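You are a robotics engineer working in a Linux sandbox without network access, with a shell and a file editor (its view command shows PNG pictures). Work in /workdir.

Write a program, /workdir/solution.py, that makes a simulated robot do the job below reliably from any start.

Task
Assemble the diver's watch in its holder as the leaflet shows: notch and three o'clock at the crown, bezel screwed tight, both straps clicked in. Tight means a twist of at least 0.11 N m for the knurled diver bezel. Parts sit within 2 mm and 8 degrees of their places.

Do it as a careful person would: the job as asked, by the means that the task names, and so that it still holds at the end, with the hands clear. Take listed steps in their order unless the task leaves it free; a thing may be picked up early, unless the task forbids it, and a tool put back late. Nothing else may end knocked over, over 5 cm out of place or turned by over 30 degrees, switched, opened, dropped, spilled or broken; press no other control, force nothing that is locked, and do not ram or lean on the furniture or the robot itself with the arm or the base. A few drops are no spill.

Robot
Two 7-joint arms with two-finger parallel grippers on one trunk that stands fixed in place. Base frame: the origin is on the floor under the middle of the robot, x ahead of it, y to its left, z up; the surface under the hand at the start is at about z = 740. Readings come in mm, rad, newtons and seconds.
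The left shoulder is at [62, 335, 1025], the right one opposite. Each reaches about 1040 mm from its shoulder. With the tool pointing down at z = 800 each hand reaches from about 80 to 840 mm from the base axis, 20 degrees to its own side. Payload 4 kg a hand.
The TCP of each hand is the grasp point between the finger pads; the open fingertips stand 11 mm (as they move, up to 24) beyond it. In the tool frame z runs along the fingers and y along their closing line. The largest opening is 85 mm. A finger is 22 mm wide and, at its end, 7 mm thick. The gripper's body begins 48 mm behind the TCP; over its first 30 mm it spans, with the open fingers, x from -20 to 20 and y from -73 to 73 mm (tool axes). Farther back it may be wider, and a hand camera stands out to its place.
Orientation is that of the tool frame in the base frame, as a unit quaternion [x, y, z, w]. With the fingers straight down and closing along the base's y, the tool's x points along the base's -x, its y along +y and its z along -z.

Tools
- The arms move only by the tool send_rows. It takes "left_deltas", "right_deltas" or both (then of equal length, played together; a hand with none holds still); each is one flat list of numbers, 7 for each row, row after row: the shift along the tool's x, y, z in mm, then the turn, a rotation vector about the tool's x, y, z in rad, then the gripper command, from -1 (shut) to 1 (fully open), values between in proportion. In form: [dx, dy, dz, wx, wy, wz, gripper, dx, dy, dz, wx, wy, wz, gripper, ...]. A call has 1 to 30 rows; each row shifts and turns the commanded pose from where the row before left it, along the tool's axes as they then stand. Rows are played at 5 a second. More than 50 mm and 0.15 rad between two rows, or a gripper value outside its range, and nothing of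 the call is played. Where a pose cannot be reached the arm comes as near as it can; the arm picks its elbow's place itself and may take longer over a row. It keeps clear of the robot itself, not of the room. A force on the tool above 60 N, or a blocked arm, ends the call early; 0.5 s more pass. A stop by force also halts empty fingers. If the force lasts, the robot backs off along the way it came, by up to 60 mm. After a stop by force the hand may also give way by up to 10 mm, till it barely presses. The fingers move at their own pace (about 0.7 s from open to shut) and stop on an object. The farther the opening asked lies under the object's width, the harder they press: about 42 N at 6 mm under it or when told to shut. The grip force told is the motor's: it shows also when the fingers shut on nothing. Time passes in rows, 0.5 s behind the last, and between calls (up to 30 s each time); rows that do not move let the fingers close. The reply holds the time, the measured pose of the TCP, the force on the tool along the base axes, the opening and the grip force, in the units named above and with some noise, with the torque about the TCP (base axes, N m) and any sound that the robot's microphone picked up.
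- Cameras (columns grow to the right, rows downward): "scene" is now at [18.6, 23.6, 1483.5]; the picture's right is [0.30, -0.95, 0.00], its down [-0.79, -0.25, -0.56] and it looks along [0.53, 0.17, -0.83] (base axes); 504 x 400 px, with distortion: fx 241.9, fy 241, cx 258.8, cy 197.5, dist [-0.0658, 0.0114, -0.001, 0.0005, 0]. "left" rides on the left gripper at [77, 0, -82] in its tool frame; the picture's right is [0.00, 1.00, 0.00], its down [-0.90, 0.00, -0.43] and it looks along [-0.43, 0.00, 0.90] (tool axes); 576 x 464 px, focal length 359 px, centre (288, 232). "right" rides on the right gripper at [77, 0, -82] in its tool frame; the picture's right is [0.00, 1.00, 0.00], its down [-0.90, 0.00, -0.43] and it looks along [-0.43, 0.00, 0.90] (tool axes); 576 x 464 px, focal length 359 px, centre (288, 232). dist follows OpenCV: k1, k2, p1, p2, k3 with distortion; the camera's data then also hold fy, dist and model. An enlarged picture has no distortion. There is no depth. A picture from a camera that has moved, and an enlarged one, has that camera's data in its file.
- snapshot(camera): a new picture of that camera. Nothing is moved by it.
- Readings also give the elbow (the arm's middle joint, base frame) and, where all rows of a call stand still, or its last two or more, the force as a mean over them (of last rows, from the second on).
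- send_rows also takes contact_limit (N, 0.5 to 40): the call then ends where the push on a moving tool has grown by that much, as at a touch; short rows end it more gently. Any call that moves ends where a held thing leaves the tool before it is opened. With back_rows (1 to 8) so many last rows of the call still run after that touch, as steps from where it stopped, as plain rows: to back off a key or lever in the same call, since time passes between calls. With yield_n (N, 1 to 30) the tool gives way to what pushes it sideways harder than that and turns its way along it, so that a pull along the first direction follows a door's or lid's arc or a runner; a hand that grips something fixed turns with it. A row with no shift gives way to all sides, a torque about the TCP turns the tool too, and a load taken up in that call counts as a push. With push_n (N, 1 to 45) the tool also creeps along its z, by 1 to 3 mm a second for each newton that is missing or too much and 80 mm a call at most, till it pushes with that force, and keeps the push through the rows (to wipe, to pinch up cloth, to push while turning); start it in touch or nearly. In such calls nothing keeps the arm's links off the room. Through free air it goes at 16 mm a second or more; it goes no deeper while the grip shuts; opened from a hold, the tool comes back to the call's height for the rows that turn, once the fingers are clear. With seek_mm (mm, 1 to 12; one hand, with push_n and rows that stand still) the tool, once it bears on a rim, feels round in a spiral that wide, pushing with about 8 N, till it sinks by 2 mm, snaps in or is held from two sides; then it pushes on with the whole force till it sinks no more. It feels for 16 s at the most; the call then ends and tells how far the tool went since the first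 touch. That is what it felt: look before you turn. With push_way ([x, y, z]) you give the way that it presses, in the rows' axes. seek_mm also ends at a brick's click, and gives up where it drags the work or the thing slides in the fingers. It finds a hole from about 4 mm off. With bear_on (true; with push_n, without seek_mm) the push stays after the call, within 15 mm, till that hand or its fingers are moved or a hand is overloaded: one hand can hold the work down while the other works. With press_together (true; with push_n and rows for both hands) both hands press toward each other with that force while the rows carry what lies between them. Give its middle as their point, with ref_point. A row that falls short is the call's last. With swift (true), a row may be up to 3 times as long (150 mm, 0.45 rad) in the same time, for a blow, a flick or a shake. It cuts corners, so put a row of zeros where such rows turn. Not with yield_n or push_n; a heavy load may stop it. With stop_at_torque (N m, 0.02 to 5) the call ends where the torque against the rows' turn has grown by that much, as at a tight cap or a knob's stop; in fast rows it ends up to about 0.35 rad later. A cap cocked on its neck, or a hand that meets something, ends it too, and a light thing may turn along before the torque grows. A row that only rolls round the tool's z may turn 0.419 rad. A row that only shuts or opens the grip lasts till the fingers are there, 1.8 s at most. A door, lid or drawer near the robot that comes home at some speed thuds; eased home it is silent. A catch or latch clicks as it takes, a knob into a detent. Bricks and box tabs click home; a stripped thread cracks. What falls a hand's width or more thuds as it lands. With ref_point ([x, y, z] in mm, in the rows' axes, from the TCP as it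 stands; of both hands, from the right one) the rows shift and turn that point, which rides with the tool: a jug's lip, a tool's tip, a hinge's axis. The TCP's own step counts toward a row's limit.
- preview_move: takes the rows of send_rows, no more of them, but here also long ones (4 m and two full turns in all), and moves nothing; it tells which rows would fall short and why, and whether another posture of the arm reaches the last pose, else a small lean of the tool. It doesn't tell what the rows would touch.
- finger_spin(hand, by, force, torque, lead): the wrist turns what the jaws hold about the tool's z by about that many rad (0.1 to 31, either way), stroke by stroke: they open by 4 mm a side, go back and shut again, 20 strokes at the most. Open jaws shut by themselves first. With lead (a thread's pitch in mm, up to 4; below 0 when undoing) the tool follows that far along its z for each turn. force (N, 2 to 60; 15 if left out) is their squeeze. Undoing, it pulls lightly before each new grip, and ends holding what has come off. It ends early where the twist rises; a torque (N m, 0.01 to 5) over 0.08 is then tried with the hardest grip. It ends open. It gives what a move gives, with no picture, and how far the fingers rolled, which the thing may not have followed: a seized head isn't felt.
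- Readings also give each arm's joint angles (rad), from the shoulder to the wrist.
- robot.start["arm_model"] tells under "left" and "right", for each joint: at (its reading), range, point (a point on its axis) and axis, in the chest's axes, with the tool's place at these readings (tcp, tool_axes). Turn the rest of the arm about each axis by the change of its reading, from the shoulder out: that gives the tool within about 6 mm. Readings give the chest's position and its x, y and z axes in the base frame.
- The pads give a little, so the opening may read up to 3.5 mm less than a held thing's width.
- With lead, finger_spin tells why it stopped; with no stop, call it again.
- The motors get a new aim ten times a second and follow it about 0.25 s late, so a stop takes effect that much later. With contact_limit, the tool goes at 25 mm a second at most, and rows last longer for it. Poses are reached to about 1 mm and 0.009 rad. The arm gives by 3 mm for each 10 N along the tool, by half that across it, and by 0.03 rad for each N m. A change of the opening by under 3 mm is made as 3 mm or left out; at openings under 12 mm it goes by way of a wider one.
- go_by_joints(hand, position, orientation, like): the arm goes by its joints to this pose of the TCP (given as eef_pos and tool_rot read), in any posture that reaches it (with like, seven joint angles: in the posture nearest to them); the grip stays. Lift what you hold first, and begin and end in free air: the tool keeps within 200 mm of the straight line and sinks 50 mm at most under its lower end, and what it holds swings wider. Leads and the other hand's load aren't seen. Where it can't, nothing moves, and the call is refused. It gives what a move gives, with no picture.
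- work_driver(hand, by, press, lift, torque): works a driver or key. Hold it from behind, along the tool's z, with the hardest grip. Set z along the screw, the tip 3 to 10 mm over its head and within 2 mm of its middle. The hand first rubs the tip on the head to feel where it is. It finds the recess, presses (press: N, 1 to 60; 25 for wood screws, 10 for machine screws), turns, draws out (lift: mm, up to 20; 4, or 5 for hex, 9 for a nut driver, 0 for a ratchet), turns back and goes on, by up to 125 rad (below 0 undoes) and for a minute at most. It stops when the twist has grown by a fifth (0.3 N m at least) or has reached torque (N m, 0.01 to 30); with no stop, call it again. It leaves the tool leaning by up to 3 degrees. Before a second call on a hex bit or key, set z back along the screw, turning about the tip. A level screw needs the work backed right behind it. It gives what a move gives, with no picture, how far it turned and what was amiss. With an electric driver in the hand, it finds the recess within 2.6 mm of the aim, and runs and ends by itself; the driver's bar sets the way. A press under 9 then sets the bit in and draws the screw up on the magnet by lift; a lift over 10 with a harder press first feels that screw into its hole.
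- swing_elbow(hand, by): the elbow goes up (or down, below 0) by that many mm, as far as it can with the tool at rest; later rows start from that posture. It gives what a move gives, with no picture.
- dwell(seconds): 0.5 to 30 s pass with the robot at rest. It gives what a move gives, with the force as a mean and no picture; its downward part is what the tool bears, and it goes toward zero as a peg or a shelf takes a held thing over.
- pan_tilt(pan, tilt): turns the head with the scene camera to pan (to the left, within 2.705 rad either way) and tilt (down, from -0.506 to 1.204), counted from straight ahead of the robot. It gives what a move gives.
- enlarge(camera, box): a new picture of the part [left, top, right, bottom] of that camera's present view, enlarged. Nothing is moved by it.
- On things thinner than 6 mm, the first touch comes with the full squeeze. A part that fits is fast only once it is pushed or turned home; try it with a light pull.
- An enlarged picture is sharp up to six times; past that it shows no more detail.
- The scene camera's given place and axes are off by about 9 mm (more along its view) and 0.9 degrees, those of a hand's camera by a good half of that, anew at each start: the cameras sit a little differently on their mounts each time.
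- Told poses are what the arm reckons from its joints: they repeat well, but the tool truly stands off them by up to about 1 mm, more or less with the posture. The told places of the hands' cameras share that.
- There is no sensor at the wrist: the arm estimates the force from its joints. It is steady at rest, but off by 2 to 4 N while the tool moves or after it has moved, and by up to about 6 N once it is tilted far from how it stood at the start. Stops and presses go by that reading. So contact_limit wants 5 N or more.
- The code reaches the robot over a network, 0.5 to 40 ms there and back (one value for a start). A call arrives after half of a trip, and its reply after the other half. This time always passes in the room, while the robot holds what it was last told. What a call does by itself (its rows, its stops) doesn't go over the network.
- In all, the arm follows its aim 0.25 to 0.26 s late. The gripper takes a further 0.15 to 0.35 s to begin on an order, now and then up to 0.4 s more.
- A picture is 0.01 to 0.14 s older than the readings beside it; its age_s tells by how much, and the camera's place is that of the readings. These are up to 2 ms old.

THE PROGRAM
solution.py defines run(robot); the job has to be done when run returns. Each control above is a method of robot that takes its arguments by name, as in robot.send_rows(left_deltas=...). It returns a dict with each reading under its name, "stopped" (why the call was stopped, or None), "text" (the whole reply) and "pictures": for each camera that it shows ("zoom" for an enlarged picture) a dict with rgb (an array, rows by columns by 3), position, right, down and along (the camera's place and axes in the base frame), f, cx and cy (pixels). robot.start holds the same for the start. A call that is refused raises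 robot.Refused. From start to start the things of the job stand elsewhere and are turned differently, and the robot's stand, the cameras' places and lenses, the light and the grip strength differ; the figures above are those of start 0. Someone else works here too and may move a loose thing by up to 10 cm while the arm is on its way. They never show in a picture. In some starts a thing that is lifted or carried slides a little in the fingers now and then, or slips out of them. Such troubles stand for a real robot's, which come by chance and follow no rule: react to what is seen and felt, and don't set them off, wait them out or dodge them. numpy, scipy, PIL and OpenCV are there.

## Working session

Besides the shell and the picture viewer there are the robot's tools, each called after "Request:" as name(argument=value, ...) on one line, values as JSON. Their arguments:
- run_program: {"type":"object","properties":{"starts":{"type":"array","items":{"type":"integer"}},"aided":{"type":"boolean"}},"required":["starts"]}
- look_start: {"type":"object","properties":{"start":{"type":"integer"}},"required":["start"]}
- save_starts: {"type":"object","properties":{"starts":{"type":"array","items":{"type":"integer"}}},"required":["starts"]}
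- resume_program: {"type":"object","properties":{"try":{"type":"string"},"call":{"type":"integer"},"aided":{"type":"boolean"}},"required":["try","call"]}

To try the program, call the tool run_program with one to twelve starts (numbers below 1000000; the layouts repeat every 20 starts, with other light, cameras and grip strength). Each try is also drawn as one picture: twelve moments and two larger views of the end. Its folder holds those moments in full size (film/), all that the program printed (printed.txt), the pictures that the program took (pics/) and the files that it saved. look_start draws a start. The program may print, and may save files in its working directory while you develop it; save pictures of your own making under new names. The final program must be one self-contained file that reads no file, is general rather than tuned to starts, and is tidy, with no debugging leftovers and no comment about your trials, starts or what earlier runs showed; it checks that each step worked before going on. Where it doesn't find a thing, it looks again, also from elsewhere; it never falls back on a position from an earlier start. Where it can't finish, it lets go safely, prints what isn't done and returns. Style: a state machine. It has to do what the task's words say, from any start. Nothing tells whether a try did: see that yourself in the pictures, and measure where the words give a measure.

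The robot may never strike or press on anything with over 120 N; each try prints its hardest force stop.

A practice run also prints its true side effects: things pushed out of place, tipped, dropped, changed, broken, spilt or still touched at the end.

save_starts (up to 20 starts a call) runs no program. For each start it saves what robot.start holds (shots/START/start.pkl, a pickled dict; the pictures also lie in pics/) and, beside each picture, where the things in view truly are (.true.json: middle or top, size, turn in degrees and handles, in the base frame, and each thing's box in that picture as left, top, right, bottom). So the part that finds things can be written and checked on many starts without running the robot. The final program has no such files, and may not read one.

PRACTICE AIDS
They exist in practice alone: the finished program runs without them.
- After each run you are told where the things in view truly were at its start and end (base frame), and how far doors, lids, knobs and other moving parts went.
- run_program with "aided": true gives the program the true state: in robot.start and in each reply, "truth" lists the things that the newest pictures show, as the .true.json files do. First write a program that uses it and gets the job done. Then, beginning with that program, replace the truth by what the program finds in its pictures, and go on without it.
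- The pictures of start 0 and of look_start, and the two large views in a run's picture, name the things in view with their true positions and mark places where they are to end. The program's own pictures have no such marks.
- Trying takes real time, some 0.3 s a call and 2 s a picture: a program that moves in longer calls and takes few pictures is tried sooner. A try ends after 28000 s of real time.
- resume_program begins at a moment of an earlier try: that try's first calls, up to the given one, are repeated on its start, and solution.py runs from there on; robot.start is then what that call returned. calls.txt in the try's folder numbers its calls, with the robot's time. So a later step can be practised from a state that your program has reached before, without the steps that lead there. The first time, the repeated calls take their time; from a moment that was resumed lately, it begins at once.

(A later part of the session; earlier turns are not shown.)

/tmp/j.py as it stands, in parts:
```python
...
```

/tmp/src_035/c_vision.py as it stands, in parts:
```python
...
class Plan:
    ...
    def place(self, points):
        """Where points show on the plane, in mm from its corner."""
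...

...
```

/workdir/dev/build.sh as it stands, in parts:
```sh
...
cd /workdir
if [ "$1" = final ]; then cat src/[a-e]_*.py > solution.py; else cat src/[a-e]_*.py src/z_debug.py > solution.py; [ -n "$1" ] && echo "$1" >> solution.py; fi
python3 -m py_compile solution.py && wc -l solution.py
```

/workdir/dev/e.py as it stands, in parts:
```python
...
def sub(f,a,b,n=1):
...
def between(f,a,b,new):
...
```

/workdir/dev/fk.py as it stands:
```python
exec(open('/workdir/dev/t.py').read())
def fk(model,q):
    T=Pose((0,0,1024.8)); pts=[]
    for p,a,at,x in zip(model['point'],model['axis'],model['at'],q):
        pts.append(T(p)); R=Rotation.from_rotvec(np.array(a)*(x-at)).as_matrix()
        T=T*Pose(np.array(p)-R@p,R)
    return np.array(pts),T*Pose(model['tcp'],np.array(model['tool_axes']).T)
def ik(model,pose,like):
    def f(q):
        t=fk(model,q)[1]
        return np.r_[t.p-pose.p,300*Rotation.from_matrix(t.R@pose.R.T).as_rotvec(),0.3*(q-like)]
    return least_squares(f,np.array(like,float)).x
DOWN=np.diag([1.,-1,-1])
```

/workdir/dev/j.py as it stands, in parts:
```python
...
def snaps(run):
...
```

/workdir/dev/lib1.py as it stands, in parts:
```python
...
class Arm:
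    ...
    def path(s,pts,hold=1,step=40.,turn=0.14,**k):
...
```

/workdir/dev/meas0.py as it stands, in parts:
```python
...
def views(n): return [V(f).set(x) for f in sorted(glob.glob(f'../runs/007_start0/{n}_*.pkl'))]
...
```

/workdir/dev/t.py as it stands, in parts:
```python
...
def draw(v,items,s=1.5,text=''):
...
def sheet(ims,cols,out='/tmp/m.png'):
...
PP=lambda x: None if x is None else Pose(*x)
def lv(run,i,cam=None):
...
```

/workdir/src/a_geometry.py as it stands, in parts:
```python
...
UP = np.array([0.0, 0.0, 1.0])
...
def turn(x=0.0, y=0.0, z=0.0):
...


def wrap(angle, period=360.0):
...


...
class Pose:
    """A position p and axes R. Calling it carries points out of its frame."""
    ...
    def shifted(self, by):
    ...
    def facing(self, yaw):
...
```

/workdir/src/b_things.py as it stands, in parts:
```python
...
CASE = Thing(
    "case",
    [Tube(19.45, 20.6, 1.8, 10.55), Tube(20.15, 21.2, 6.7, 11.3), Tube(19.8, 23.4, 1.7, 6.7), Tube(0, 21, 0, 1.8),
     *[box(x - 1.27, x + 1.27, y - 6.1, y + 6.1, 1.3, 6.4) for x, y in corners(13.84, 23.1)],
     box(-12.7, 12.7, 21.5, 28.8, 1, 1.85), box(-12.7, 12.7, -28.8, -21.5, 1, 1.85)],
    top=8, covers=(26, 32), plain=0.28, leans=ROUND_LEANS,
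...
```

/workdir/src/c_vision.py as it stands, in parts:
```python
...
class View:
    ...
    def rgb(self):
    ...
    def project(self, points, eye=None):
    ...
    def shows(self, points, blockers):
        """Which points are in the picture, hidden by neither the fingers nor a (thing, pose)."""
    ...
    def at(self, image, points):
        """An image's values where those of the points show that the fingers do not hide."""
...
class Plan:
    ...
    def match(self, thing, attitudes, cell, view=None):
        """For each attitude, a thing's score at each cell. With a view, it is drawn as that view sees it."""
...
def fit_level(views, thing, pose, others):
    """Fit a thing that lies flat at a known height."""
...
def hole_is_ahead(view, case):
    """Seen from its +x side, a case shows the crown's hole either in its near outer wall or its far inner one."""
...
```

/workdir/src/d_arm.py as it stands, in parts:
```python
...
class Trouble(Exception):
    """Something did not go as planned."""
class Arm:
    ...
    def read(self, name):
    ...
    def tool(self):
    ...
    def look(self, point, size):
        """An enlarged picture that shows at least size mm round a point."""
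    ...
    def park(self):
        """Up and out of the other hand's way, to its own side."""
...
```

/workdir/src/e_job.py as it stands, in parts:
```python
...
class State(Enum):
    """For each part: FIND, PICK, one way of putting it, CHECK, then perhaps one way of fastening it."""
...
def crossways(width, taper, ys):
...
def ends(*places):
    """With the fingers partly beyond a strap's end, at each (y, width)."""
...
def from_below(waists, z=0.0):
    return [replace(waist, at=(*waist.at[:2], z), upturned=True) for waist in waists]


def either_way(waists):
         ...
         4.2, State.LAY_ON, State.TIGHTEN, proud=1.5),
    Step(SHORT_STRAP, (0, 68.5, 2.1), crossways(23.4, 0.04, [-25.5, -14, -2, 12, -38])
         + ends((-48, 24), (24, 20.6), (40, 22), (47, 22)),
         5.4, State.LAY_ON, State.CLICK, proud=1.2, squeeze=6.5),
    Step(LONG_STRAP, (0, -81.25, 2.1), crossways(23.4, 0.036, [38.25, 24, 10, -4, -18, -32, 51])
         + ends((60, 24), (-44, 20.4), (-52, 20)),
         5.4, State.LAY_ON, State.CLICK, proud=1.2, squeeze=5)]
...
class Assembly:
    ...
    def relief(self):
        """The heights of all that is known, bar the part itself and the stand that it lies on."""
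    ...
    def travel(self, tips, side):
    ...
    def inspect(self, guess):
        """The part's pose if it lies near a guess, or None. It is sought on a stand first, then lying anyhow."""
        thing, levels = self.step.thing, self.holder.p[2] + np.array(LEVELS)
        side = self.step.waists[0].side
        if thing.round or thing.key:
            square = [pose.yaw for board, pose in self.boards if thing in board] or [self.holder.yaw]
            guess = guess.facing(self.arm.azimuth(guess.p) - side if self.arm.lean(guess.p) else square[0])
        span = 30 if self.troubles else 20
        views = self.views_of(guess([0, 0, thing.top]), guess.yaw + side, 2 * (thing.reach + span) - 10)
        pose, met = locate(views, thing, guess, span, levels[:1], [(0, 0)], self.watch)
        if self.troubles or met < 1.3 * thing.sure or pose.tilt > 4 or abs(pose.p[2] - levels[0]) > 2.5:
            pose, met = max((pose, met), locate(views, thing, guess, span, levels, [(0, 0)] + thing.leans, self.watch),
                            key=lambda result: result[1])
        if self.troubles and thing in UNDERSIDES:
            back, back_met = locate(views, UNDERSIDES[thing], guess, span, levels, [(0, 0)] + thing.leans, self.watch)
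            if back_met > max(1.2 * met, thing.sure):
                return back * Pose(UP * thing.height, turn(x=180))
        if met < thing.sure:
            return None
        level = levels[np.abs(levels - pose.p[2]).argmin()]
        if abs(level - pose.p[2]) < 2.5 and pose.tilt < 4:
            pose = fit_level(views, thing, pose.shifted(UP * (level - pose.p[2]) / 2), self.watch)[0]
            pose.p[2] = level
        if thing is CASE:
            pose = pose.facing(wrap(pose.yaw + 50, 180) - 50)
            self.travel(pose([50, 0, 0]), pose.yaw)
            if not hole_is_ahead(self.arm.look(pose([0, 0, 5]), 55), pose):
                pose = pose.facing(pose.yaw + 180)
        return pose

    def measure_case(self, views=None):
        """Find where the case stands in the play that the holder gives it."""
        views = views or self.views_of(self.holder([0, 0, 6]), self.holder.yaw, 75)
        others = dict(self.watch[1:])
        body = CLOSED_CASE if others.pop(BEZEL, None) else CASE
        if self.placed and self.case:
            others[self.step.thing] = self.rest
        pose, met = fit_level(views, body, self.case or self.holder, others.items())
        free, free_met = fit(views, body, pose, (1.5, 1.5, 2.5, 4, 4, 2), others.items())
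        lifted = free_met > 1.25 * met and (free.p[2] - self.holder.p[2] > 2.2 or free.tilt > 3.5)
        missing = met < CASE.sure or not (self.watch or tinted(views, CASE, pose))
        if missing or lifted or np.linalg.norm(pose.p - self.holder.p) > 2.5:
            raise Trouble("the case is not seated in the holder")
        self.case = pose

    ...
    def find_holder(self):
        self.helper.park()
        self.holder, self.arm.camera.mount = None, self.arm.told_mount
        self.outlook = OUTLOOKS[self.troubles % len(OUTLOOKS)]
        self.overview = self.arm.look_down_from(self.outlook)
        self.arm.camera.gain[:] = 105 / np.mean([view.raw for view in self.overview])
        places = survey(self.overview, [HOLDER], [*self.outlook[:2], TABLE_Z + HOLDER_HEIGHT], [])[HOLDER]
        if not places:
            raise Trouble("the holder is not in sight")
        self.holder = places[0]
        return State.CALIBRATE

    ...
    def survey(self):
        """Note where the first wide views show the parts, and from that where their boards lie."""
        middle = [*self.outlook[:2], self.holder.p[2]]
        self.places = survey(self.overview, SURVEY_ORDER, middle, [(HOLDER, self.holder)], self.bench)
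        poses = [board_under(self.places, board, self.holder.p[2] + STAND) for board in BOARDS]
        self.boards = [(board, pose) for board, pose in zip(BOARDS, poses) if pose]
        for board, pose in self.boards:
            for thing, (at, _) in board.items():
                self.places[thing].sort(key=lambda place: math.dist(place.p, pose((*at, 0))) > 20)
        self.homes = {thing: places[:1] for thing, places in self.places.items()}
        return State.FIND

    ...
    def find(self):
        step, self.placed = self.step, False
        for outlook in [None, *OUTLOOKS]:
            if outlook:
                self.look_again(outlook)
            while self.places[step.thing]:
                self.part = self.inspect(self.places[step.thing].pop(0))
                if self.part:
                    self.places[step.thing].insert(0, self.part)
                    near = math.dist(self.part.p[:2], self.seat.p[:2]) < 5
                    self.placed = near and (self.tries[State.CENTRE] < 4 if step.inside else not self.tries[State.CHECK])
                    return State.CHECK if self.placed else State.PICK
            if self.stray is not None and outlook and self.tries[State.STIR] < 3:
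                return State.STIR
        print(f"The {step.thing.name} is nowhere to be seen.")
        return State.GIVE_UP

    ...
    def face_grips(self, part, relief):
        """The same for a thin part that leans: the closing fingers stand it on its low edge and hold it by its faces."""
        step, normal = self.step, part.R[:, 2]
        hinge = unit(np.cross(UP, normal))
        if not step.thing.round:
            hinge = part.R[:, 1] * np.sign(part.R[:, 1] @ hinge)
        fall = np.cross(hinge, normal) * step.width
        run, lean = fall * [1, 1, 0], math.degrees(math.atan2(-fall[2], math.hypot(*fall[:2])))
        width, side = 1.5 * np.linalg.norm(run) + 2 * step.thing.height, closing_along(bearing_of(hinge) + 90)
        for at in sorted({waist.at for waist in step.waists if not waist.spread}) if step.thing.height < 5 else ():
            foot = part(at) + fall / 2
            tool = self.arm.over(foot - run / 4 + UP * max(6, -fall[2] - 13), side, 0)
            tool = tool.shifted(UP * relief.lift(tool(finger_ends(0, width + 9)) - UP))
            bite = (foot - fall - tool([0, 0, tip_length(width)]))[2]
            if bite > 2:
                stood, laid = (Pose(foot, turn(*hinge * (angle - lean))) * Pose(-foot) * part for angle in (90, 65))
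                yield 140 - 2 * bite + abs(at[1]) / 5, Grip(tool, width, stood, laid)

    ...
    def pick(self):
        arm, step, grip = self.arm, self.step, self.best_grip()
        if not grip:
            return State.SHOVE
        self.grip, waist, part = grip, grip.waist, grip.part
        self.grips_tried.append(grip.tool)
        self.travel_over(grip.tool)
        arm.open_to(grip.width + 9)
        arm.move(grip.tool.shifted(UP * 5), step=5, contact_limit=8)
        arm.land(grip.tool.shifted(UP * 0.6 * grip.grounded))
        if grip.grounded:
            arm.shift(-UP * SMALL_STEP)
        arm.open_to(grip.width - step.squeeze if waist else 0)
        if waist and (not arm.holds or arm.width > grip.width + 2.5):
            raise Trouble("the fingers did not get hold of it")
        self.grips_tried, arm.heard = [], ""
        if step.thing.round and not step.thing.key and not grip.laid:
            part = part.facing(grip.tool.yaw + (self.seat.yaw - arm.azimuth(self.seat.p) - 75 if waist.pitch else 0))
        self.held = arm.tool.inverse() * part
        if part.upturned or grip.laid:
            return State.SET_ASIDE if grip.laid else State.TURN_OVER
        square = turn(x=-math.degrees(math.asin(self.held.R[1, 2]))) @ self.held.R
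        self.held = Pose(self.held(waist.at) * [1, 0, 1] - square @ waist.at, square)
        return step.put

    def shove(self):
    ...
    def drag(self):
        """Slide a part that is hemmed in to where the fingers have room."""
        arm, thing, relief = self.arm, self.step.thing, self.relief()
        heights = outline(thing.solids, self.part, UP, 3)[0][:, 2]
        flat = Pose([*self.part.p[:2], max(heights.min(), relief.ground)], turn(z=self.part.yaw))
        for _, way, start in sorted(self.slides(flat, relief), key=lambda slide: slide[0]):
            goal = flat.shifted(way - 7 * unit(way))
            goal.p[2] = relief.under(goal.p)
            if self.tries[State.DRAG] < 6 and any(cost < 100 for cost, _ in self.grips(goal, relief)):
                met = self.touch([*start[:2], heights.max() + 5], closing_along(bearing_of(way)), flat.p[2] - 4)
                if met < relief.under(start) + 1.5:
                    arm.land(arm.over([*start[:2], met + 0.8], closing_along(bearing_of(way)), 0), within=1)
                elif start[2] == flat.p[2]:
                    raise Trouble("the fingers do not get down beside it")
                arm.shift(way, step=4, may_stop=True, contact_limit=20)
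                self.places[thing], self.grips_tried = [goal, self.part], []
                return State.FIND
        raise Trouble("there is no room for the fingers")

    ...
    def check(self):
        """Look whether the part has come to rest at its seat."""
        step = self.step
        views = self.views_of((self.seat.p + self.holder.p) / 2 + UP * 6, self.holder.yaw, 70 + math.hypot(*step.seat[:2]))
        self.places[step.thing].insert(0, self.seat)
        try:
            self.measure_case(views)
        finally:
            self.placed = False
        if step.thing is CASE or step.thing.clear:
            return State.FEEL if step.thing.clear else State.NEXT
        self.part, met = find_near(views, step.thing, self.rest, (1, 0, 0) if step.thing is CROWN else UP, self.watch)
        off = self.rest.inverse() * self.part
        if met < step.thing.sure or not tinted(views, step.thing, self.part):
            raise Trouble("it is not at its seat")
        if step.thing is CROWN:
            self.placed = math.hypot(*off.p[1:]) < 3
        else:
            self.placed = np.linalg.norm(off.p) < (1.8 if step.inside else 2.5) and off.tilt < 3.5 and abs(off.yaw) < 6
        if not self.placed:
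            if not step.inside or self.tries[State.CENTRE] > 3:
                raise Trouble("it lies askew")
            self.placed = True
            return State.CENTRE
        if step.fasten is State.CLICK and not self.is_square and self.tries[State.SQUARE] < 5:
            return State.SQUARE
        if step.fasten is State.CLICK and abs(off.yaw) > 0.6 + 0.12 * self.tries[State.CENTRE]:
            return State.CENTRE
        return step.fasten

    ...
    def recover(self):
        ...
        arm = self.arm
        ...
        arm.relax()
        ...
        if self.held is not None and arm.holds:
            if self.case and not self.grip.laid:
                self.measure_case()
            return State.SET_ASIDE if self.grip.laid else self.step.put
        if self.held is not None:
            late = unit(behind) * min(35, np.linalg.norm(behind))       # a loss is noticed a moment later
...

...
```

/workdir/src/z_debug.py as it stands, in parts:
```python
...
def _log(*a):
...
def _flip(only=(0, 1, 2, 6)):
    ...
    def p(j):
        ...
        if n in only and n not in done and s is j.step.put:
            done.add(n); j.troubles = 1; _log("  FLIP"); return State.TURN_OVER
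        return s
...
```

```bash
cd /workdir; python3 - <<'E'
exec(open('dev/e.py').read())
between('e_job.py','        level = levels[np.abs(levels - pose.p[2]).argmin()]','    def measure_case(','''        if thing is CASE:
            pose = pose.facing(wrap(pose.yaw + 50, 180) - 50)
            self.travel(pose([50, 0, 0]), pose.yaw)
            if not hole_is_ahead(self.arm.look(pose([0, 0, 5]), 55), pose):
                pose = pose.facing(pose.yaw + 180)
        level = levels[np.abs(levels - pose.p[2]).argmin()]
        if abs(level - pose.p[2]) < 2.5 and pose.tilt < 4:
            pose = fit_level(views, thing, pose.shifted(UP * (level - pose.p[2]) / 2), self.watch)[0]
            pose.p[2] = level
        return pose

''')
sub('e_job.py','''        if step.thing is CASE or step.thing.clear:
''','''        if step.thing is CASE and not hole_is_ahead(views[-1], self.case):
            raise Trouble("the crown's hole is on the wrong side")
        if step.thing is CASE or step.thing.clear:
''')
sub('e_job.py','''                self.places[thing].sort(key=lambda place: math.dist(place.p, pose((*at, 0))) > 20)
''','''                stand = pose * Pose((*at, 0))
                self.places[thing] = [stand] + [place for place in self.places[thing] if math.dist(place.p, stand.p) > 20]
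''')
sub('e_job.py','''"""Note where the first wide views show the parts, and from that where their boards lie."""''','''"""Note where the first wide views show the parts, and from that where their boards and stands are."""''')
E
grep -n "def facing" -A6 src/a_geometry.py; grep -n "def level" -A6 src/a_geometry.py;  grep -n "def upturned" -A4 src/a_geometry.py; grep -n "def yaw" -A5 src/a_geometry.py; grep -n "def tilt" -A4 src/a_geometry.py
cat > /tmp/s.py <<'E'
exec(open('/workdir/dev/j.py').read())
ims=[]
for run,name,step in (('068_start151','short diver strap',7),('068_start143','long diver strap',8)):
    got={}
    for f in sorted(glob.glob(f'/workdir/runs/{run}/v*.pkl')):
        i=int(f[-7:-4]); v=lv(run,i); t=v.d['truth'].get(name)
        if v.d['step']==step and v.d['state']=='FIND' and t and math.dist(t[0][:2],v.tool.p[:2])<12 and (t[2]<10 or t[2]>170): got.setdefault(t[2]>90,v)
    ims+=[cv2.resize(draw(got[k],[],1,str(k)),(576,464))[90:370] for k in (False,True)]
sheet(ims,2)
E
python3 /tmp/s.py
```

```text
69:    def facing(self, yaw):
70-        return self.changed([0, 0, 0, 0, 0, yaw - self.yaw])
71-
72-    def level(self):
73-        return Pose(self.p, turn(z=self.yaw))
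74-
75-    @property
72:    def level(self):
73-        return Pose(self.p, turn(z=self.yaw))
74-
75-    @property
76-    def yaw(self):
77-        return bearing_of(self.R[:, 0])
78-
84:    def upturned(self):
85-        return self.R[2, 2] < 0
86-
87-
88-class Tube:
76:    def yaw(self):
77-        return bearing_of(self.R[:, 0])
78-
79-    @property
80-    def tilt(self):
81-        return math.degrees(math.acos(min(1.0, abs(self.R[2, 2]))))
80:    def tilt(self):
81-        return math.degrees(math.acos(min(1.0, abs(self.R[2, 2]))))
82-
83-    @property
84-    def upturned(self):
```

View /tmp/m.png

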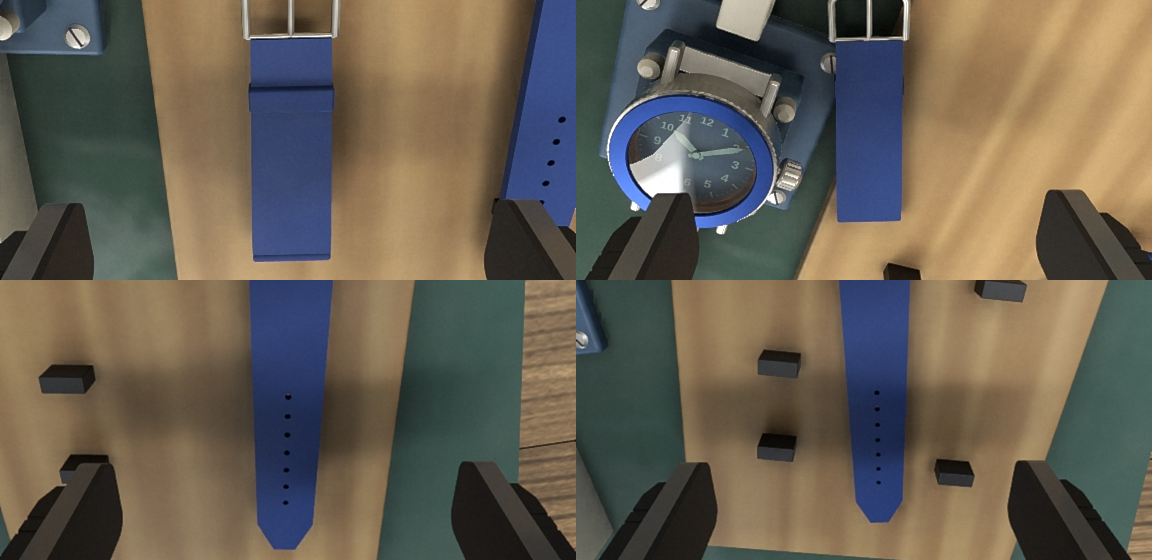

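```bash
cd /workdir; cat > /tmp/s.py <<'E'
exec(open('/workdir/dev/j.py').read())
ims=[]
for run,name,step,y0 in (('068_start151','short diver strap',7,-44),('068_start143','long diver strap',8,56.75)):
    S=[s for s in snaps(run) if s['state']=='PICK' and s['step']==step]
    got={}
    for f in sorted(glob.glob(f'/workdir/runs/{run}/v*.pkl')):
        i=int(f[-7:-4]); v=lv(run,i); t=v.d['truth'].get(name)
        if v.d['step']==step and v.d['state']=='FIND' and t and math.dist(t[0][:2],v.tool.p[:2])<12 and (t[2]<10 or t[2]>170): got.setdefault(t[2]>90,(i,t))
    for k in (False,True):
        i,t=got[k]; p=min((PP(s['part']) for s in S),key=lambda p:math.dist(p.p[:2],t[0][:2]))
        for v in (lv(run,i-1),lv(run,i)):
            x,y=np.meshgrid(np.arange(-16,16,.12),y0-np.sign(y0)*np.arange(-5,20,.12))
            ims.append(np.uint8(np.clip(cv2.remap(v.rgb,np.float32(v.project(p(np.dstack([x,y,0*x+3.4])))),None,cv2.INTER_CUBIC),0,255))[...,::-1].copy())
cv2.imwrite('/tmp/m.png',np.vstack([np.hstack(ims[:4]),np.hstack(ims[4:])]))
E
python3 /tmp/s.py
```

```text
(no output)
```

View /tmp/m.png

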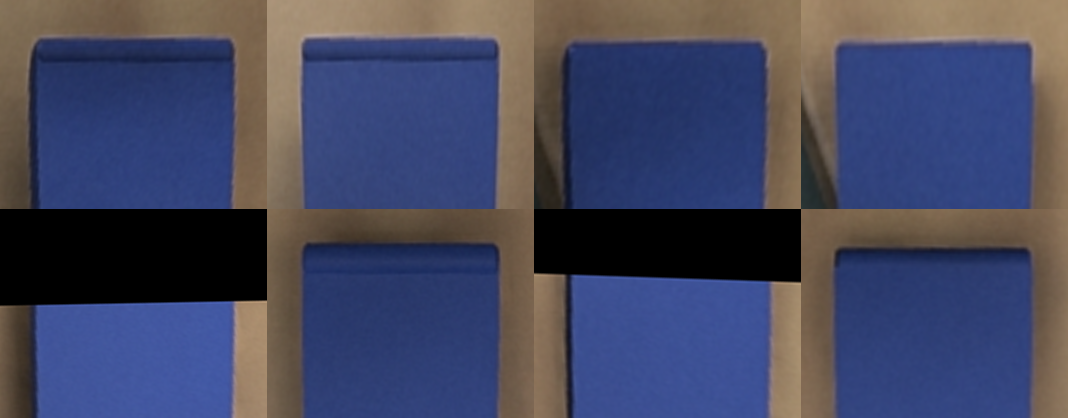

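```bash
cd /workdir; cat > /tmp/r.py <<'E'
exec(open('/workdir/dev/j.py').read())
import os
def seam(view,strap,end):
    x, y = np.meshgrid(np.arange(-8, 8.01, 0.2), end - np.sign(end) * np.arange(0, 7, 0.1))
    P=strap(np.dstack([x, y, np.full_like(x, 3.4)]))
    if not view.shows(P[::10,::10].reshape(-1,3),[]).all(): return None
    patch = cv2.remap(view.rgb[..., 2], np.float32(view.project(P)), None, cv2.INTER_LINEAR)
    shade = gaussian_filter1d(np.log(patch.mean(1) + 5), 1.5)
    dip = np.minimum(np.roll(shade, 8), np.roll(shade, -8)) - shade
    dip2 = np.minimum(np.maximum.reduce([np.roll(shade,k) for k in range(3,12)]), np.maximum.reduce([np.roll(shade,-k) for k in range(3,12)])) - shade
    return dip[15:50].max(), dip2[15:50].max(), 15+dip[15:50].argmax()
R={}
for r in sorted(glob.glob('/workdir/runs/06[3-8]_*')):
    run=os.path.basename(r); S=[s for s in snaps(run) if s['state']=='PICK' and s['step']>=7]
    if not S: continue
    log=open(r+'/log.txt').read().split('\n'); import re
    last=None; k=0
    for l in log:
        m=re.match(r'    fit (short|long) strap \[(\d+), (\d+)\]',l)
        if m: last=int(m.group(3))
        if re.match('PICK (short|long)',l):
            s=S[k]; k+=1; p=PP(s['part']); v=lv(run,last); name=['short diver strap','long diver strap'][s['step']-7]
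            t=v.d['truth'].get(name)
            if p.tilt>15 or (not t and s['troubles']): continue
            x=seam(v,p,(-44,56.75)[s['step']-7])
            R.setdefault((name[:5],bool(t and t[2]>90),s['troubles']>0),[]).append(x or (np.nan,)*3)
for k,x in sorted(R.items()):
    x=np.array(x); n=np.isnan(x[:,0]).sum(); x=x[~np.isnan(x[:,0])]; i=[0,min(1,len(x)-1),min(2,len(x)-1),len(x)//2,-1]
    print(k,len(x),'hidden',n,np.round(np.sort(x[:,0])[i],3),np.round(np.sort(x[:,1])[i],3),np.sort(x[:,2])[i])
E
python3 /tmp/r.py
```

```text
('long ', False, False) 35 hidden 0 [-0.   -0.    0.    0.03  0.11] [-0.    0.    0.    0.04  0.12] [17. 18. 22. 28. 49.]
('long ', False, True) 13 hidden 0 [-0.01 -0.   -0.    0.03  0.09] [0.   0.01 0.01 0.07 0.18] [18. 20. 21. 28. 49.]
('long ', True, True) 13 hidden 0 [-0.03 -0.02 -0.    0.08  0.12] [-0.    0.    0.    0.09  0.14] [15. 15. 15. 17. 48.]
('short', False, False) 42 hidden 0 [0.01 0.01 0.02 0.07 0.25] [0.01 0.01 0.02 0.07 0.34] [17. 19. 20. 24. 29.]
('short', False, True) 47 hidden 0 [0.   0.03 0.04 0.08 0.12] [0.   0.04 0.04 0.08 0.15] [18. 20. 20. 24. 30.]
('short', True, True) 17 hidden 0 [-0.03 -0.03 -0.03 -0.    0.  ] [-0.01 -0.01 -0.01  0.    0.  ] [20. 27. 28. 38. 49.]
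```

```bash
cd /workdir; python3 - <<'E'
exec(open('dev/e.py').read())
sub('a_geometry.py','''        return Pose(self.p, turn(z=self.yaw))
''','''        """Flat and right way up, with its y axis pointing the same way."""
        return Pose(self.p, turn(z=self.yaw + 180 * self.upturned))

    def flipped(self, height):
        return self * Pose(UP * height, turn(y=180))
''')
sub('e_job.py','''    return [replace(waist, at=(*waist.at[:2], z), upturned=True) for waist in waists]''',
'''    return [replace(waist, at=(-waist.at[0], waist.at[1], z), side=-waist.side, upturned=True) for waist in waists]''')
sub('e_job.py','''crossways(23.4, 0.04, [-25.5, -14, -2, 12, -38])
         + ends((-48, 24), (24, 20.6), (40, 22), (47, 22)),''','''either_way(crossways(23.4, 0.04, [-25.5, -14, -2, 12, -38]))
         + ends((-48, 24), (24, 20.6), (40, 22), (47, 22)),''')
sub('e_job.py','''crossways(23.4, 0.036, [38.25, 24, 10, -4, -18, -32, 51])
''','''either_way(crossways(23.4, 0.036, [38.25, 24, 10, -4, -18, -32, 51]))
''')
sub('e_job.py','return back * Pose(UP * thing.height, turn(x=180))','return back.flipped(thing.height)')
sub('e_job.py','''                if self.part:
                    self.places[step.thing].insert(0, self.part)
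''','''                if self.part:
                    self.places[step.thing].insert(0, self.part.level())
                    if self.tries[State.RECOVER] > self.tries[State.CLICK] > 1:
                        self.part = self.part.flipped(step.thing.top)       # a strap looks much the same upside down
''')
sub('e_job.py','''        step, normal = self.step, part.R[:, 2]
''','''        step, normal = self.step, part.R[:, 2] * np.sign(part.R[2, 2])
''')
sub('e_job.py','''        if part.upturned or grip.laid:
            return State.SET_ASIDE if grip.laid else State.TURN_OVER
        square = turn(x=-math.degrees(math.asin(self.held.R[1, 2]))) @ self.held.R
        self.held = Pose(self.held(waist.at) * [1, 0, 1] - square @ waist.at, square)
        return step.put
''','''        if self.onwards is step.put:
            square = turn(x=-math.degrees(math.asin(self.held.R[1, 2]))) @ self.held.R
            self.held = Pose(self.held(waist.at) * [1, 0, 1] - square @ waist.at, square)
        return self.onwards
''')
sub('e_job.py','''    @property
    def bench(self):''','''    @property
    def onwards(self):
        """What to do with the part that is in the hand."""
        return State.SET_ASIDE if self.grip.laid else State.TURN_OVER if self.grip.part.upturned else self.step.put

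    @property
    def bench(self):''')
sub('e_job.py','''            if self.case and not self.grip.laid:
                self.measure_case()
            return State.SET_ASIDE if self.grip.laid else self.step.put
''','''            if self.case and self.onwards is self.step.put:
                self.measure_case()
            return self.onwards
''')
sub('e_job.py','''max(heights.min(), relief.ground)], turn(z=self.part.yaw))''','''max(heights.min(), relief.ground)], self.part.level().R)''')
sub('e_job.py','''self.places[thing], self.grips_tried = [goal, self.part], []''','''self.places[thing], self.grips_tried = [goal, self.part.level()], []''')
sub('e_job.py','''            helper.park()
        return State.FIND
''','''            helper.park()
        self.tries[State.CLICK] = 0
        if self.tries[State.TURN_OVER] > 3:
            raise Trouble("it does not come to lie right way up")
        return State.FIND
''')
s=open('src/z_debug.py').read()
s=s.replace('done.add(n); j.troubles = 1; _log("  FLIP"); return State.TURN_OVER','done.add(n); j.troubles = 1; j.tries[State.RECOVER] += 1; _log("  FLIP"); return State.TURN_OVER')
open('src/z_debug.py','w').write(s)
E
dev/build.sh "_flip(only=(0,1,2,6,7,8))"; sed -n '/^NEXT movement/,$p' runs/068_start154/log.txt | grep "grip of none\|T stemmed" | awk '/grip of/{print t; print; next}{t=$0}' | head -8
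```

```text
2128 solution.py
      T stemmed diver crown [449.0, 198.0, 751.0] -56.0 90 [740.0, 761.0]
    grip of none, part [497.73 150.48 766.01] yaw -90.5 tilt 0.0
      T stemmed diver crown [449.0, 198.0, 751.0] -56.0 90 [740.0, 761.0]
    grip of none, part [498.58 153.31 759.01] yaw -91.4 tilt 0.0
      T stemmed diver crown [449.0, 198.0, 751.0] -56.0 90 [740.0, 761.0]
    grip of none, part [497.08 152.97 759.01] yaw -97.4 tilt 0.0
      T stemmed diver crown [449.0, 198.0, 751.0] -56.0 90 [740.0, 761.0]
    grip of none, part [497.66 153.17 759.01] yaw -96.7 tilt 0.0
```

Request:
run_program(starts=[155,156], aided=true)

```text
start 155: the program ran to its end; ended at 341 s after 227 calls; force stops 0; side effects: none; picture: runs/069_start155/film.png
truly, at the start (base frame, mm): steel diver case middle [620.0, 250.0, 765.0], turned -99.0 degrees; notched casing ring middle [593.0, 329.0, 761.0], turned -99.0 degrees; blue dial movement middle [528.0, 264.0, 763.0], turned -99.0 degrees; stemmed diver crown middle [648.0, 38.0, 763.0], turned -82.0 degrees; orange dial ring middle [484.0, 346.0, 760.0], turned -99.0 degrees; thick diver crystal middle [439.0, 278.0, 761.0], turned -99.0 degrees; knurled diver bezel middle [659.0, -39.0, 763.0], turned -82.0 degrees; short diver strap middle [512.0, 13.0, 762.0], turned -82.0 degrees; long diver strap middle [520.0, -59.0, 761.0], turned -82.0 degrees; case parts board middle [538.0, 299.0, 750.0], turned -99.0 degrees; clock battery middle [457.0, -227.0, 761.0], turned -90.0 degrees; strap parts board middle [560.0, -17.0, 752.0], turned -82.0 degrees; rubber shaft washer middle [457.0, -305.0, 760.0], turned -90.0 degrees; leaflet middle [865.0, 121.0, 873.0], turned -83.0 degrees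; washer board middle [457.0, -315.0, 750.0], turned -90.0 degrees
truly, at the end (base frame, mm): steel diver case middle [570.0, 155.0, 770.0], turned -90.0 degrees; notched casing ring middle [664.0, 79.0, 750.0], turned 91.0 degrees; blue dial movement middle [528.0, 264.0, 763.0], turned -99.0 degrees; stemmed diver crown middle [648.0, 38.0, 763.0], turned -82.0 degrees; orange dial ring middle [484.0, 346.0, 760.0], turned -99.0 degrees; thick diver crystal middle [439.0, 278.0, 761.0], turned -99.0 degrees; knurled diver bezel middle [659.0, -39.0, 763.0], turned -82.0 degrees; short diver strap middle [512.0, 13.0, 762.0], turned -82.0 degrees; long diver strap middle [520.0, -59.0, 761.0], turned -82.0 degrees; strap parts board middle [560.0, -17.0, 752.0], turned -82.0 degrees; case parts board middle [538.0, 299.0, 750.0], turned -99.0 degrees; leaflet middle [865.0, 121.0, 873.0], turned -83.0 degrees; clock battery middle [457.0, -227.0, 761.0], turned -90.0 degrees; blue dial pan middle [620.0, -330.0, 760.0], turned -90.0 degrees; washer board middle [457.0, -315.0, 750.0], turned -90.0 degrees
TURN_OVER, case: the other hand did not get hold of it
TURN_OVER, casing ring: the place is out of reach
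FIND, casing ring: the place is out of reach
RECOVER, casing ring: it found no way there; nothing moved
RECOVER, casing ring: it found no way there; nothing moved
RECOVER, casing ring: it found no way there; nothing moved
RECOVER, casing ring: it found no way there; nothing moved
RECOVER, casing ring: it found no way there; nothing moved
RECOVER, casing ring: it found no way there; nothing moved
RECOVER, casing ring: it found no way there; nothing moved
RECOVER, casing ring: it found no way there; nothing moved
RECOVER, casing ring: it found no way there; nothing moved
RECOVER, casing ring: it found no way there; nothing moved
Not done: casing ring, movement, crown, dial ring, crystal, bezel, short strap, long strap
LEAVE, casing ring: the place is out of reach

start 156: the program ran to its end; ended at 352 s after 236 calls; force stops 0; side effects: none; picture: runs/069_start156/film.png
truly, at the start (base frame, mm): steel diver case middle [575.0, 335.0, 765.0], turned -97.0 degrees; notched casing ring middle [547.0, 413.0, 761.0], turned -97.0 degrees; blue dial movement middle [483.0, 346.0, 763.0], turned -97.0 degrees; stemmed diver crown middle [624.0, 171.0, 763.0], turned -75.0 degrees; orange dial ring middle [438.0, 427.0, 760.0], turned -97.0 degrees; knurled diver bezel middle [644.0, 97.0, 763.0], turned -75.0 degrees; short diver strap middle [492.0, 131.0, 762.0], turned -75.0 degrees; long diver strap middle [509.0, 61.0, 761.0], turned -75.0 degrees; case parts board middle [493.0, 382.0, 750.0], turned -97.0 degrees; clock battery middle [407.0, -127.0, 761.0], turned -90.0 degrees; leaflet middle [827.0, 330.0, 873.0], turned -90.0 degrees; strap parts board middle [543.0, 107.0, 752.0], turned -75.0 degrees; rubber shaft washer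 middle [407.0, -205.0, 760.0], turned -90.0 degrees; washer board middle [407.0, -215.0, 750.0], turned -90.0 degrees; brass shaft washer middle [407.0, -260.0, 760.0], turned -90.0 degrees
truly, at the end (base frame, mm): steel diver case middle [520.0, 255.0, 770.0], turned -90.0 degrees; notched casing ring middle [444.0, -261.0, 751.0], turned 119.0 degrees; blue dial movement middle [483.0, 346.0, 763.0], turned -97.0 degrees; stemmed diver crown middle [624.0, 171.0, 763.0], turned -75.0 degrees; orange dial ring middle [438.0, 427.0, 760.0], turned -97.0 degrees; knurled diver bezel middle [644.0, 97.0, 763.0], turned -75.0 degrees; short diver strap middle [492.0, 131.0, 762.0], turned -75.0 degrees; long diver strap middle [509.0, 61.0, 761.0], turned -75.0 degrees; case parts board middle [493.0, 382.0, 750.0], turned -97.0 degrees; strap parts board middle [543.0, 107.0, 752.0], turned -75.0 degrees; knurled shaft nut middle [407.0, -315.0, 762.0], turned -90.0 degrees; leaflet middle [827.0, 330.0, 873.0], turned -90.0 degrees; brass shaft washer middle [407.0, -260.0, 760.0], turned -85.0 degrees; wooden clock case middle [579.0, -415.0, 751.0], turned -90.0 degrees; rubber shaft washer middle [407.0, -205.0, 760.0], turned -90.0 degrees; washer board middle [407.0, -215.0, 750.0], turned -90.0 degrees
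TURN_OVER, case: the other hand did not get hold of it
SET_DOWN, case: something is in the way of the hand
TURN_OVER, casing ring: stopped in row 4 (right hand): the held thing left the tool; the commanded pose is now the measured one
The casing ring is nowhere to be seen.
Not done: casing ring, movement, crown, dial ring, crystal, bezel, short strap, long strap
```

```bash
cd /workdir; grep -n "^[A-Z]\|FLIP\|TROUBLE" runs/069_start155/log.txt | sed -n '5,24p' | cut -c1-90; echo; awk '/^TURN_OVER/{n++} n==2' runs/069_start155/log.txt | grep -v "T [^s]\|T s[^t]\|T st[^e]" | sed -n '/^TURN_OVER/,/TROUBLE/p' | sed 's/ \+/ /g; s/\] \[.*//' | cut -c1-150 | head -32 | tail -22
```

```text
51:PICK case  call 52 t 88 cpu 26 w 84.8/0.1 
55:  FLIP
56:TURN_OVER case  call 61 t 101 cpu 26 w 46.3/16.3 
96:  TROUBLE Trouble('the other hand did not get hold of it')
97:RECOVER case  call 88 t 144 cpu 26 w 46.3/16.2 
99:SET_DOWN case  call 89 t 151 cpu 26 w 46.3/15.8 
111:CHECK case  call 98 t 162 cpu 27 w 54.0/0.2 
114:NEXT case  call 104 t 169 cpu 28 w 85.3/0.0 
115:FIND casing ring  call 104 t 169 cpu 28 w 85.3/0.0 
121:PICK casing ring  call 114 t 178 cpu 29 w 85.3/0.0 
124:  FLIP
125:TURN_OVER casing ring  call 127 t 195 cpu 29 w 37.7/17.8 
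174:  TROUBLE Trouble('the place is out of reach')
175:RECOVER casing ring  call 159 t 235 cpu 30 w 50.0/0.1 
176:FIND casing ring  call 164 t 257 cpu 30 w 84.8/0.1 
181:  TROUBLE Trouble('the place is out of reach')
182:RECOVER casing ring  call 194 t 322 cpu 59 w 84.8/0.1 
184:  TROUBLE Refused('it found no way there; nothing moved')
185:RECOVER casing ring  call 196 t 324 cpu 59 w 84.8/0.1 
187:  TROUBLE Refused('it found no way there; nothing moved')

 . 137 right tips [ 424.24 -275.3 938. ] z [-0.14 0.49 -0.86] off 1.7 F [-0.7 0.4 1.8] w 50.4 0.0 [-0.808, 0.565, -0.829, 1.765, -0.106, 1.15, -0.133
 . 138 right tips [ 450.32 -217.74 917.12] z [-0.15 0.86 -0.48] off 2.2 F [-2.7 -1.1 5.8] w 50.4 0.0 [-0.887, 0.962, -0.853, 1.745, -0.363, 1.101, -0.
 . 139 right tips [ 479.68 -163.56 899.4 ] z [-0. 1. 0.01] off 1.2 F [-2.5 -2.4 5.8] w 50.4 0.0 [-0.922, 1.417, -0.887, 1.766, -0.604, 1.009, 0.068
 . 140 right tips [479.38 -83.96 899.9 ] z [-0. 1. 0.01] off 1.3 F [-2.3 -2. 6.2] w 50.4 0.1 [-0.808, 1.473, -0.97, 1.843, -0.688, 0.796, 0.129
 . 141 right tips [479.58 -84.26 899.8 ] z [-0. 1. 0.01] off 1.7 F [-2.2 -1.98 6.29] w 50.4 0.1 [-0.81, 1.471, -0.97, 1.843, -0.688, 0.796, 0.129
 . 142 right tips [479.48 -81.76 899.9 ] z [-0. 1. 0.01] off 1.4 F [-2.45 -1.44 6.44] w 50.4 0.0 [-0.805, 1.475, -0.972, 1.845, -0.691, 0.789, 0.133
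 . 143 right tips [479.88 -79.56 899.8 ] z [-0. 1. 0.01] off 1.7 F [-3.02 -1.28 6.1 ] w 50.4 0.1 [-0.801, 1.477, -0.974, 1.845, -0.693, 0.784, 0.133
 . 144 right tips [479.88 -77.36 899.7 ] z [-0. 1. 0.01] off 1.8 F [-3.09 -1.56 6.18] w 50.4 0.1 [-0.798, 1.478, -0.977, 1.847, -0.696, 0.778, 0.136
 . 145 right tips [479.58 -74.96 899.7 ] z [-0. 1. 0.01] off 1.6 F [-2.94 -1.8 6.04] w 50.4 0.0 [-0.794, 1.48, -0.979, 1.848, -0.7, 0.771, 0.138
 . 146 right tips [479.88 -72.36 899.7 ] z [-0. 1. 0.01] off 1.5 F [-3.07 -1.54 5.7 ] w 50.4 0.1 [-0.789, 1.482, -0.981, 1.848, -0.702, 0.766, 0.141
 . 147 right tips [479.88 -70.53 899.61] z [-0. 1. 0.01] off 1.6 F [-3.23 -1.57 5.71] w 37.7 16.1 [-0.789, 1.482, -0.981, 1.848, -0.702, 0.766, 0.141
 . 148 left tips [479. -70.22 899.93] z [-0. -1. -0.] off 1.1 F [ 1.71 3.94 -2.61] w 50.0 0.1 [-0.04, 1.147, -0.291, 1.871, -1.618, 1.297, 2.227
 . 149 left tips [478.27 -10.02 899.89] z [-0. -1. -0.] off 0.8 F [ 4.2 2.6 -3.4] w 50.0 0.1 [-0.147, 1.134, -0.237, 1.894, -1.499, 1.361, 2.213
 . 150 left tips [455.42 100.85 918.22] z [ 0.14 -0.86 -0.49] off 0.3 F [ 1.1 1.5 -2.1] w 50.0 0.1 [-0.164, 0.6, -0.007, 2.166, -1.372, 1.094, 1.759
 . 151 left tips [429.16 216.72 938.96] z [ 0.14 -0.49 -0.86] off 0.8 F [-0.4 1.1 -1.1] w 50.0 0.0 [0.016, 0.222, 0.199, 2.093, -0.75, 0.922, 0.887
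 . 152 left tips [400.16 335.46 963.28] z [-0. -0. -1.] off 0.8 F [ 0.2 -0.8 -0.5] w 50.0 0.1 [0.23, 0.148, 0.288, 1.916, -0.049, 1.086, 0.084
 . 153 right tips [ 480.68 -131.13 898.71] z [-0. 1. 0.01] off 1.1 F [-2.2 -0.8 7. ] w 37.7 15.7 [-0.88, 1.436, -0.915, 1.798, -0.635, 0.929, 0.091
 . 154 right tips [ 450.49 -194.89 916.25] z [-0.14 0.86 -0.48] off 1.1 F [-1.9 -0.4 5.9] w 37.7 15.8 [-0.857, 0.955, -0.866, 1.773, -0.384, 1.051, -0
 . 155 right tips [ 423.59 -264.01 935.68] z [-0.15 0.49 -0.86] off 1.4 F [-1.2 -0.1 2.3] w 37.7 15.8 [-0.78, 0.56, -0.815, 1.772, -0.124, 1.138, -0.1
 . 156 right tips [ 400.39 -335.25 960.83] z [ 0. -0. -1.] off 1.3 F [-0.4 0.9 -0.2] w 37.7 16.0 [-0.672, 0.225, -0.784, 1.894, 0.182, 1.091, -0.185
 ! 157 send_rows ['right hand out of reach, approached as far as the arm can: row 21 (row 21: joint 4 at its end (1 is at the shoulder); short by 13.0
 . 157 right tips [664.6 73.83 810.53] z [ 0. 0.01 -1. ] off 63.2 F [-0.5 0.4 0.2] w 37.7 16.0 [0.583, 1.41, -0.51, 0.023, 0.503, 1.709, -0.597
```

```bash
cd /workdir; awk '/^TURN_OVER casing/{n++} n>=1' runs/069_start155/log.txt | grep -v "T [^n]" | sed 's/ \+/ /g; s/ z \[[^]]*\]//; s/ F \[[^]]*\]//' | cut -c1-170 | grep -B14 -A2 -m1 TROUBLE; echo;  awk '/^TURN_OVER casing/{n++} n>=1' runs/069_start156/log.txt | grep -v "T [^n]" | sed 's/ \+/ /g; s/\] \[.*//' | cut -c1-150 | grep -B22 -m1 TROUBLE | head -16
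```

```text
 T notched casing ring [480.0, -132.0, 899.0] 0.0 90 [872.0, 926.0]
 . 154 right tips [ 450.49 -194.89 916.25] off 1.1 w 37.7 15.8 [-0.857, 0.955, -0.866, 1.773, -0.384, 1.051, -0.082] [276.8, -592.2, 1271.9]
 T notched casing ring [450.0, -195.0, 917.0] 43.0 119 [893.0, 941.0]
 . 155 right tips [ 423.59 -264.01 935.68] off 1.4 w 37.7 15.8 [-0.78, 0.56, -0.815, 1.772, -0.124, 1.138, -0.141] [210.9, -490.1, 1384.1]
 T notched casing ring [423.0, -264.0, 936.0] 74.0 149 [921.0, 951.0]
 . 156 right tips [ 400.39 -335.25 960.83] off 1.3 w 37.7 16.0 [-0.672, 0.225, -0.784, 1.894, 0.182, 1.091, -0.185] [125.0, -391.0, 1436.0]
 T notched casing ring [400.0, -335.0, 961.0] 90.0 180 [959.0, 964.0]
 ! 157 send_rows ['right hand out of reach, approached as far as the arm can: row 21 (row 21: joint 4 at its end (1 is at the shoulder); short by 13.0 mm and 0.0 rad)']
 . 157 right tips [664.6 73.83 810.53] off 63.2 w 37.7 16.0 [0.583, 1.41, -0.51, 0.023, 0.503, 1.709, -0.597] [410.0, -107.1, 1095.1]
 T notched casing ring [664.0, 74.0, 811.0] 90.0 180 [808.0, 814.0]
 . 158 right tips [664.54 73.77 813.1 ] off 1.2 w 47.2 0.1 [0.581, 1.408, -0.51, 0.024, 0.503, 1.707, -0.597] [410.0, -107.0, 1096.0]
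 T notched casing ring [664.0, 79.0, 750.0] 91.0 157 [739.0, 760.0]
 ! 159 send_rows ['right hand out of reach, approached as far as the arm can: row 3 (row 3: joint 4 at its end (1 is at the shoulder); short by 12.0 mm and 0.0 rad)']
 . 159 right tips [663.21 72.77 836. ] off 162.8 w 47.2 0.0 [0.579, 1.368, -0.506, 0.045, 0.501, 1.721, -0.604] [408.0, -110.1, 1113.1]
 TROUBLE Trouble('the place is out of reach')
RECOVER casing ring call 159 t 235 cpu 30 w 50.0/0.1 
FIND casing ring call 164 t 257 cpu 30 w 84.8/0.1 

 T notched casing ring [479.0, -71.0, 901.0] -1.0 90 [875.0, 928.0]
 . 153 left tips [479.13 -69.73 901.2 ] z [-0. -1. 0.] off 1.6 F [0.7 0.76 1.37] w 49.9 0.0 [0.033, 1.131, -0.183, 1.869, -1.656, 1.396, 2.22
 T notched casing ring [479.0, -71.0, 901.0] -1.0 90 [874.0, 928.0]
 . 154 left tips [478.86 -8.93 901.91] z [-0. -1. 0.01] off 1.4 F [ 0.3 -0.3 2.9] w 49.9 0.1 [-0.075, 1.121, -0.131, 1.892, -1.538, 1.461, 2.215
 . 155 left tips [455.07 102.42 918.72] z [ 0.14 -0.87 -0.48] off 1.4 F [-0.1 -0.2 1.8] w 49.9 0.0 [-0.096, 0.607, 0.101, 2.168, -1.388, 1.166, 1.782
 T notched casing ring [479.0, -71.0, 901.0] -1.0 90 [875.0, 928.0]
 . 156 left tips [429.58 218.24 938.75] z [ 0.14 -0.5 -0.86] off 1.3 F [-1.9 -1.2 0.9] w 49.9 0.0 [0.091, 0.229, 0.305, 2.098, -0.784, 0.948, 0.925
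 . 157 left tips [399.56 336.33 962.87] z [-0. -0.01 -1. ] off 1.2 F [-0.8 -0.9 1. ] w 49.9 0.2 [0.311, 0.148, 0.393, 1.922, -0.073, 1.086, 0.115
 . 158 right tips [ 478.42 -129.74 901.47] z [ 0.01 1. -0.01] off 0.7 F [ 3.2 -1.5 -0.6] w 37.7 24.6 [-0.897, 1.438, -0.941, 1.824, -0.625, 0.888, 0.0
 T notched casing ring [478.0, -131.0, 902.0] -1.0 90 [875.0, 928.0]
 . 159 right tips [ 449.08 -192.61 918.11] z [-0.14 0.86 -0.49] off 0.7 F [ 3.9 -1.9 -0.7] w 37.7 24.3 [-0.853, 0.939, -0.866, 1.784, -0.389, 1.04, -0
 T notched casing ring [449.0, -194.0, 919.0] 43.0 119 [895.0, 943.0]
 . 160 right tips [ 423.17 -261.88 938.18] z [-0.14 0.48 -0.86] off 1.4 F [ 1. 0. -0.3] w 37.7 23.9 [-0.782, 0.553, -0.831, 1.773, -0.115, 1.136, -0.1
 T notched casing ring [423.0, -263.0, 939.0] 74.0 149 [924.0, 954.0]
 . 161 right tips [ 399.95 -332.99 962.83] z [-0. -0. -1.] off 1.6 F [ 0.2 -0.9 1.1] w 37.7 25.3 [-0.675, 0.227, -0.799, 1.887, 0.185, 1.105, -0.199
 T notched casing ring [399.0, -333.0, 964.0] 89.0 179 [961.0, 967.0]
```

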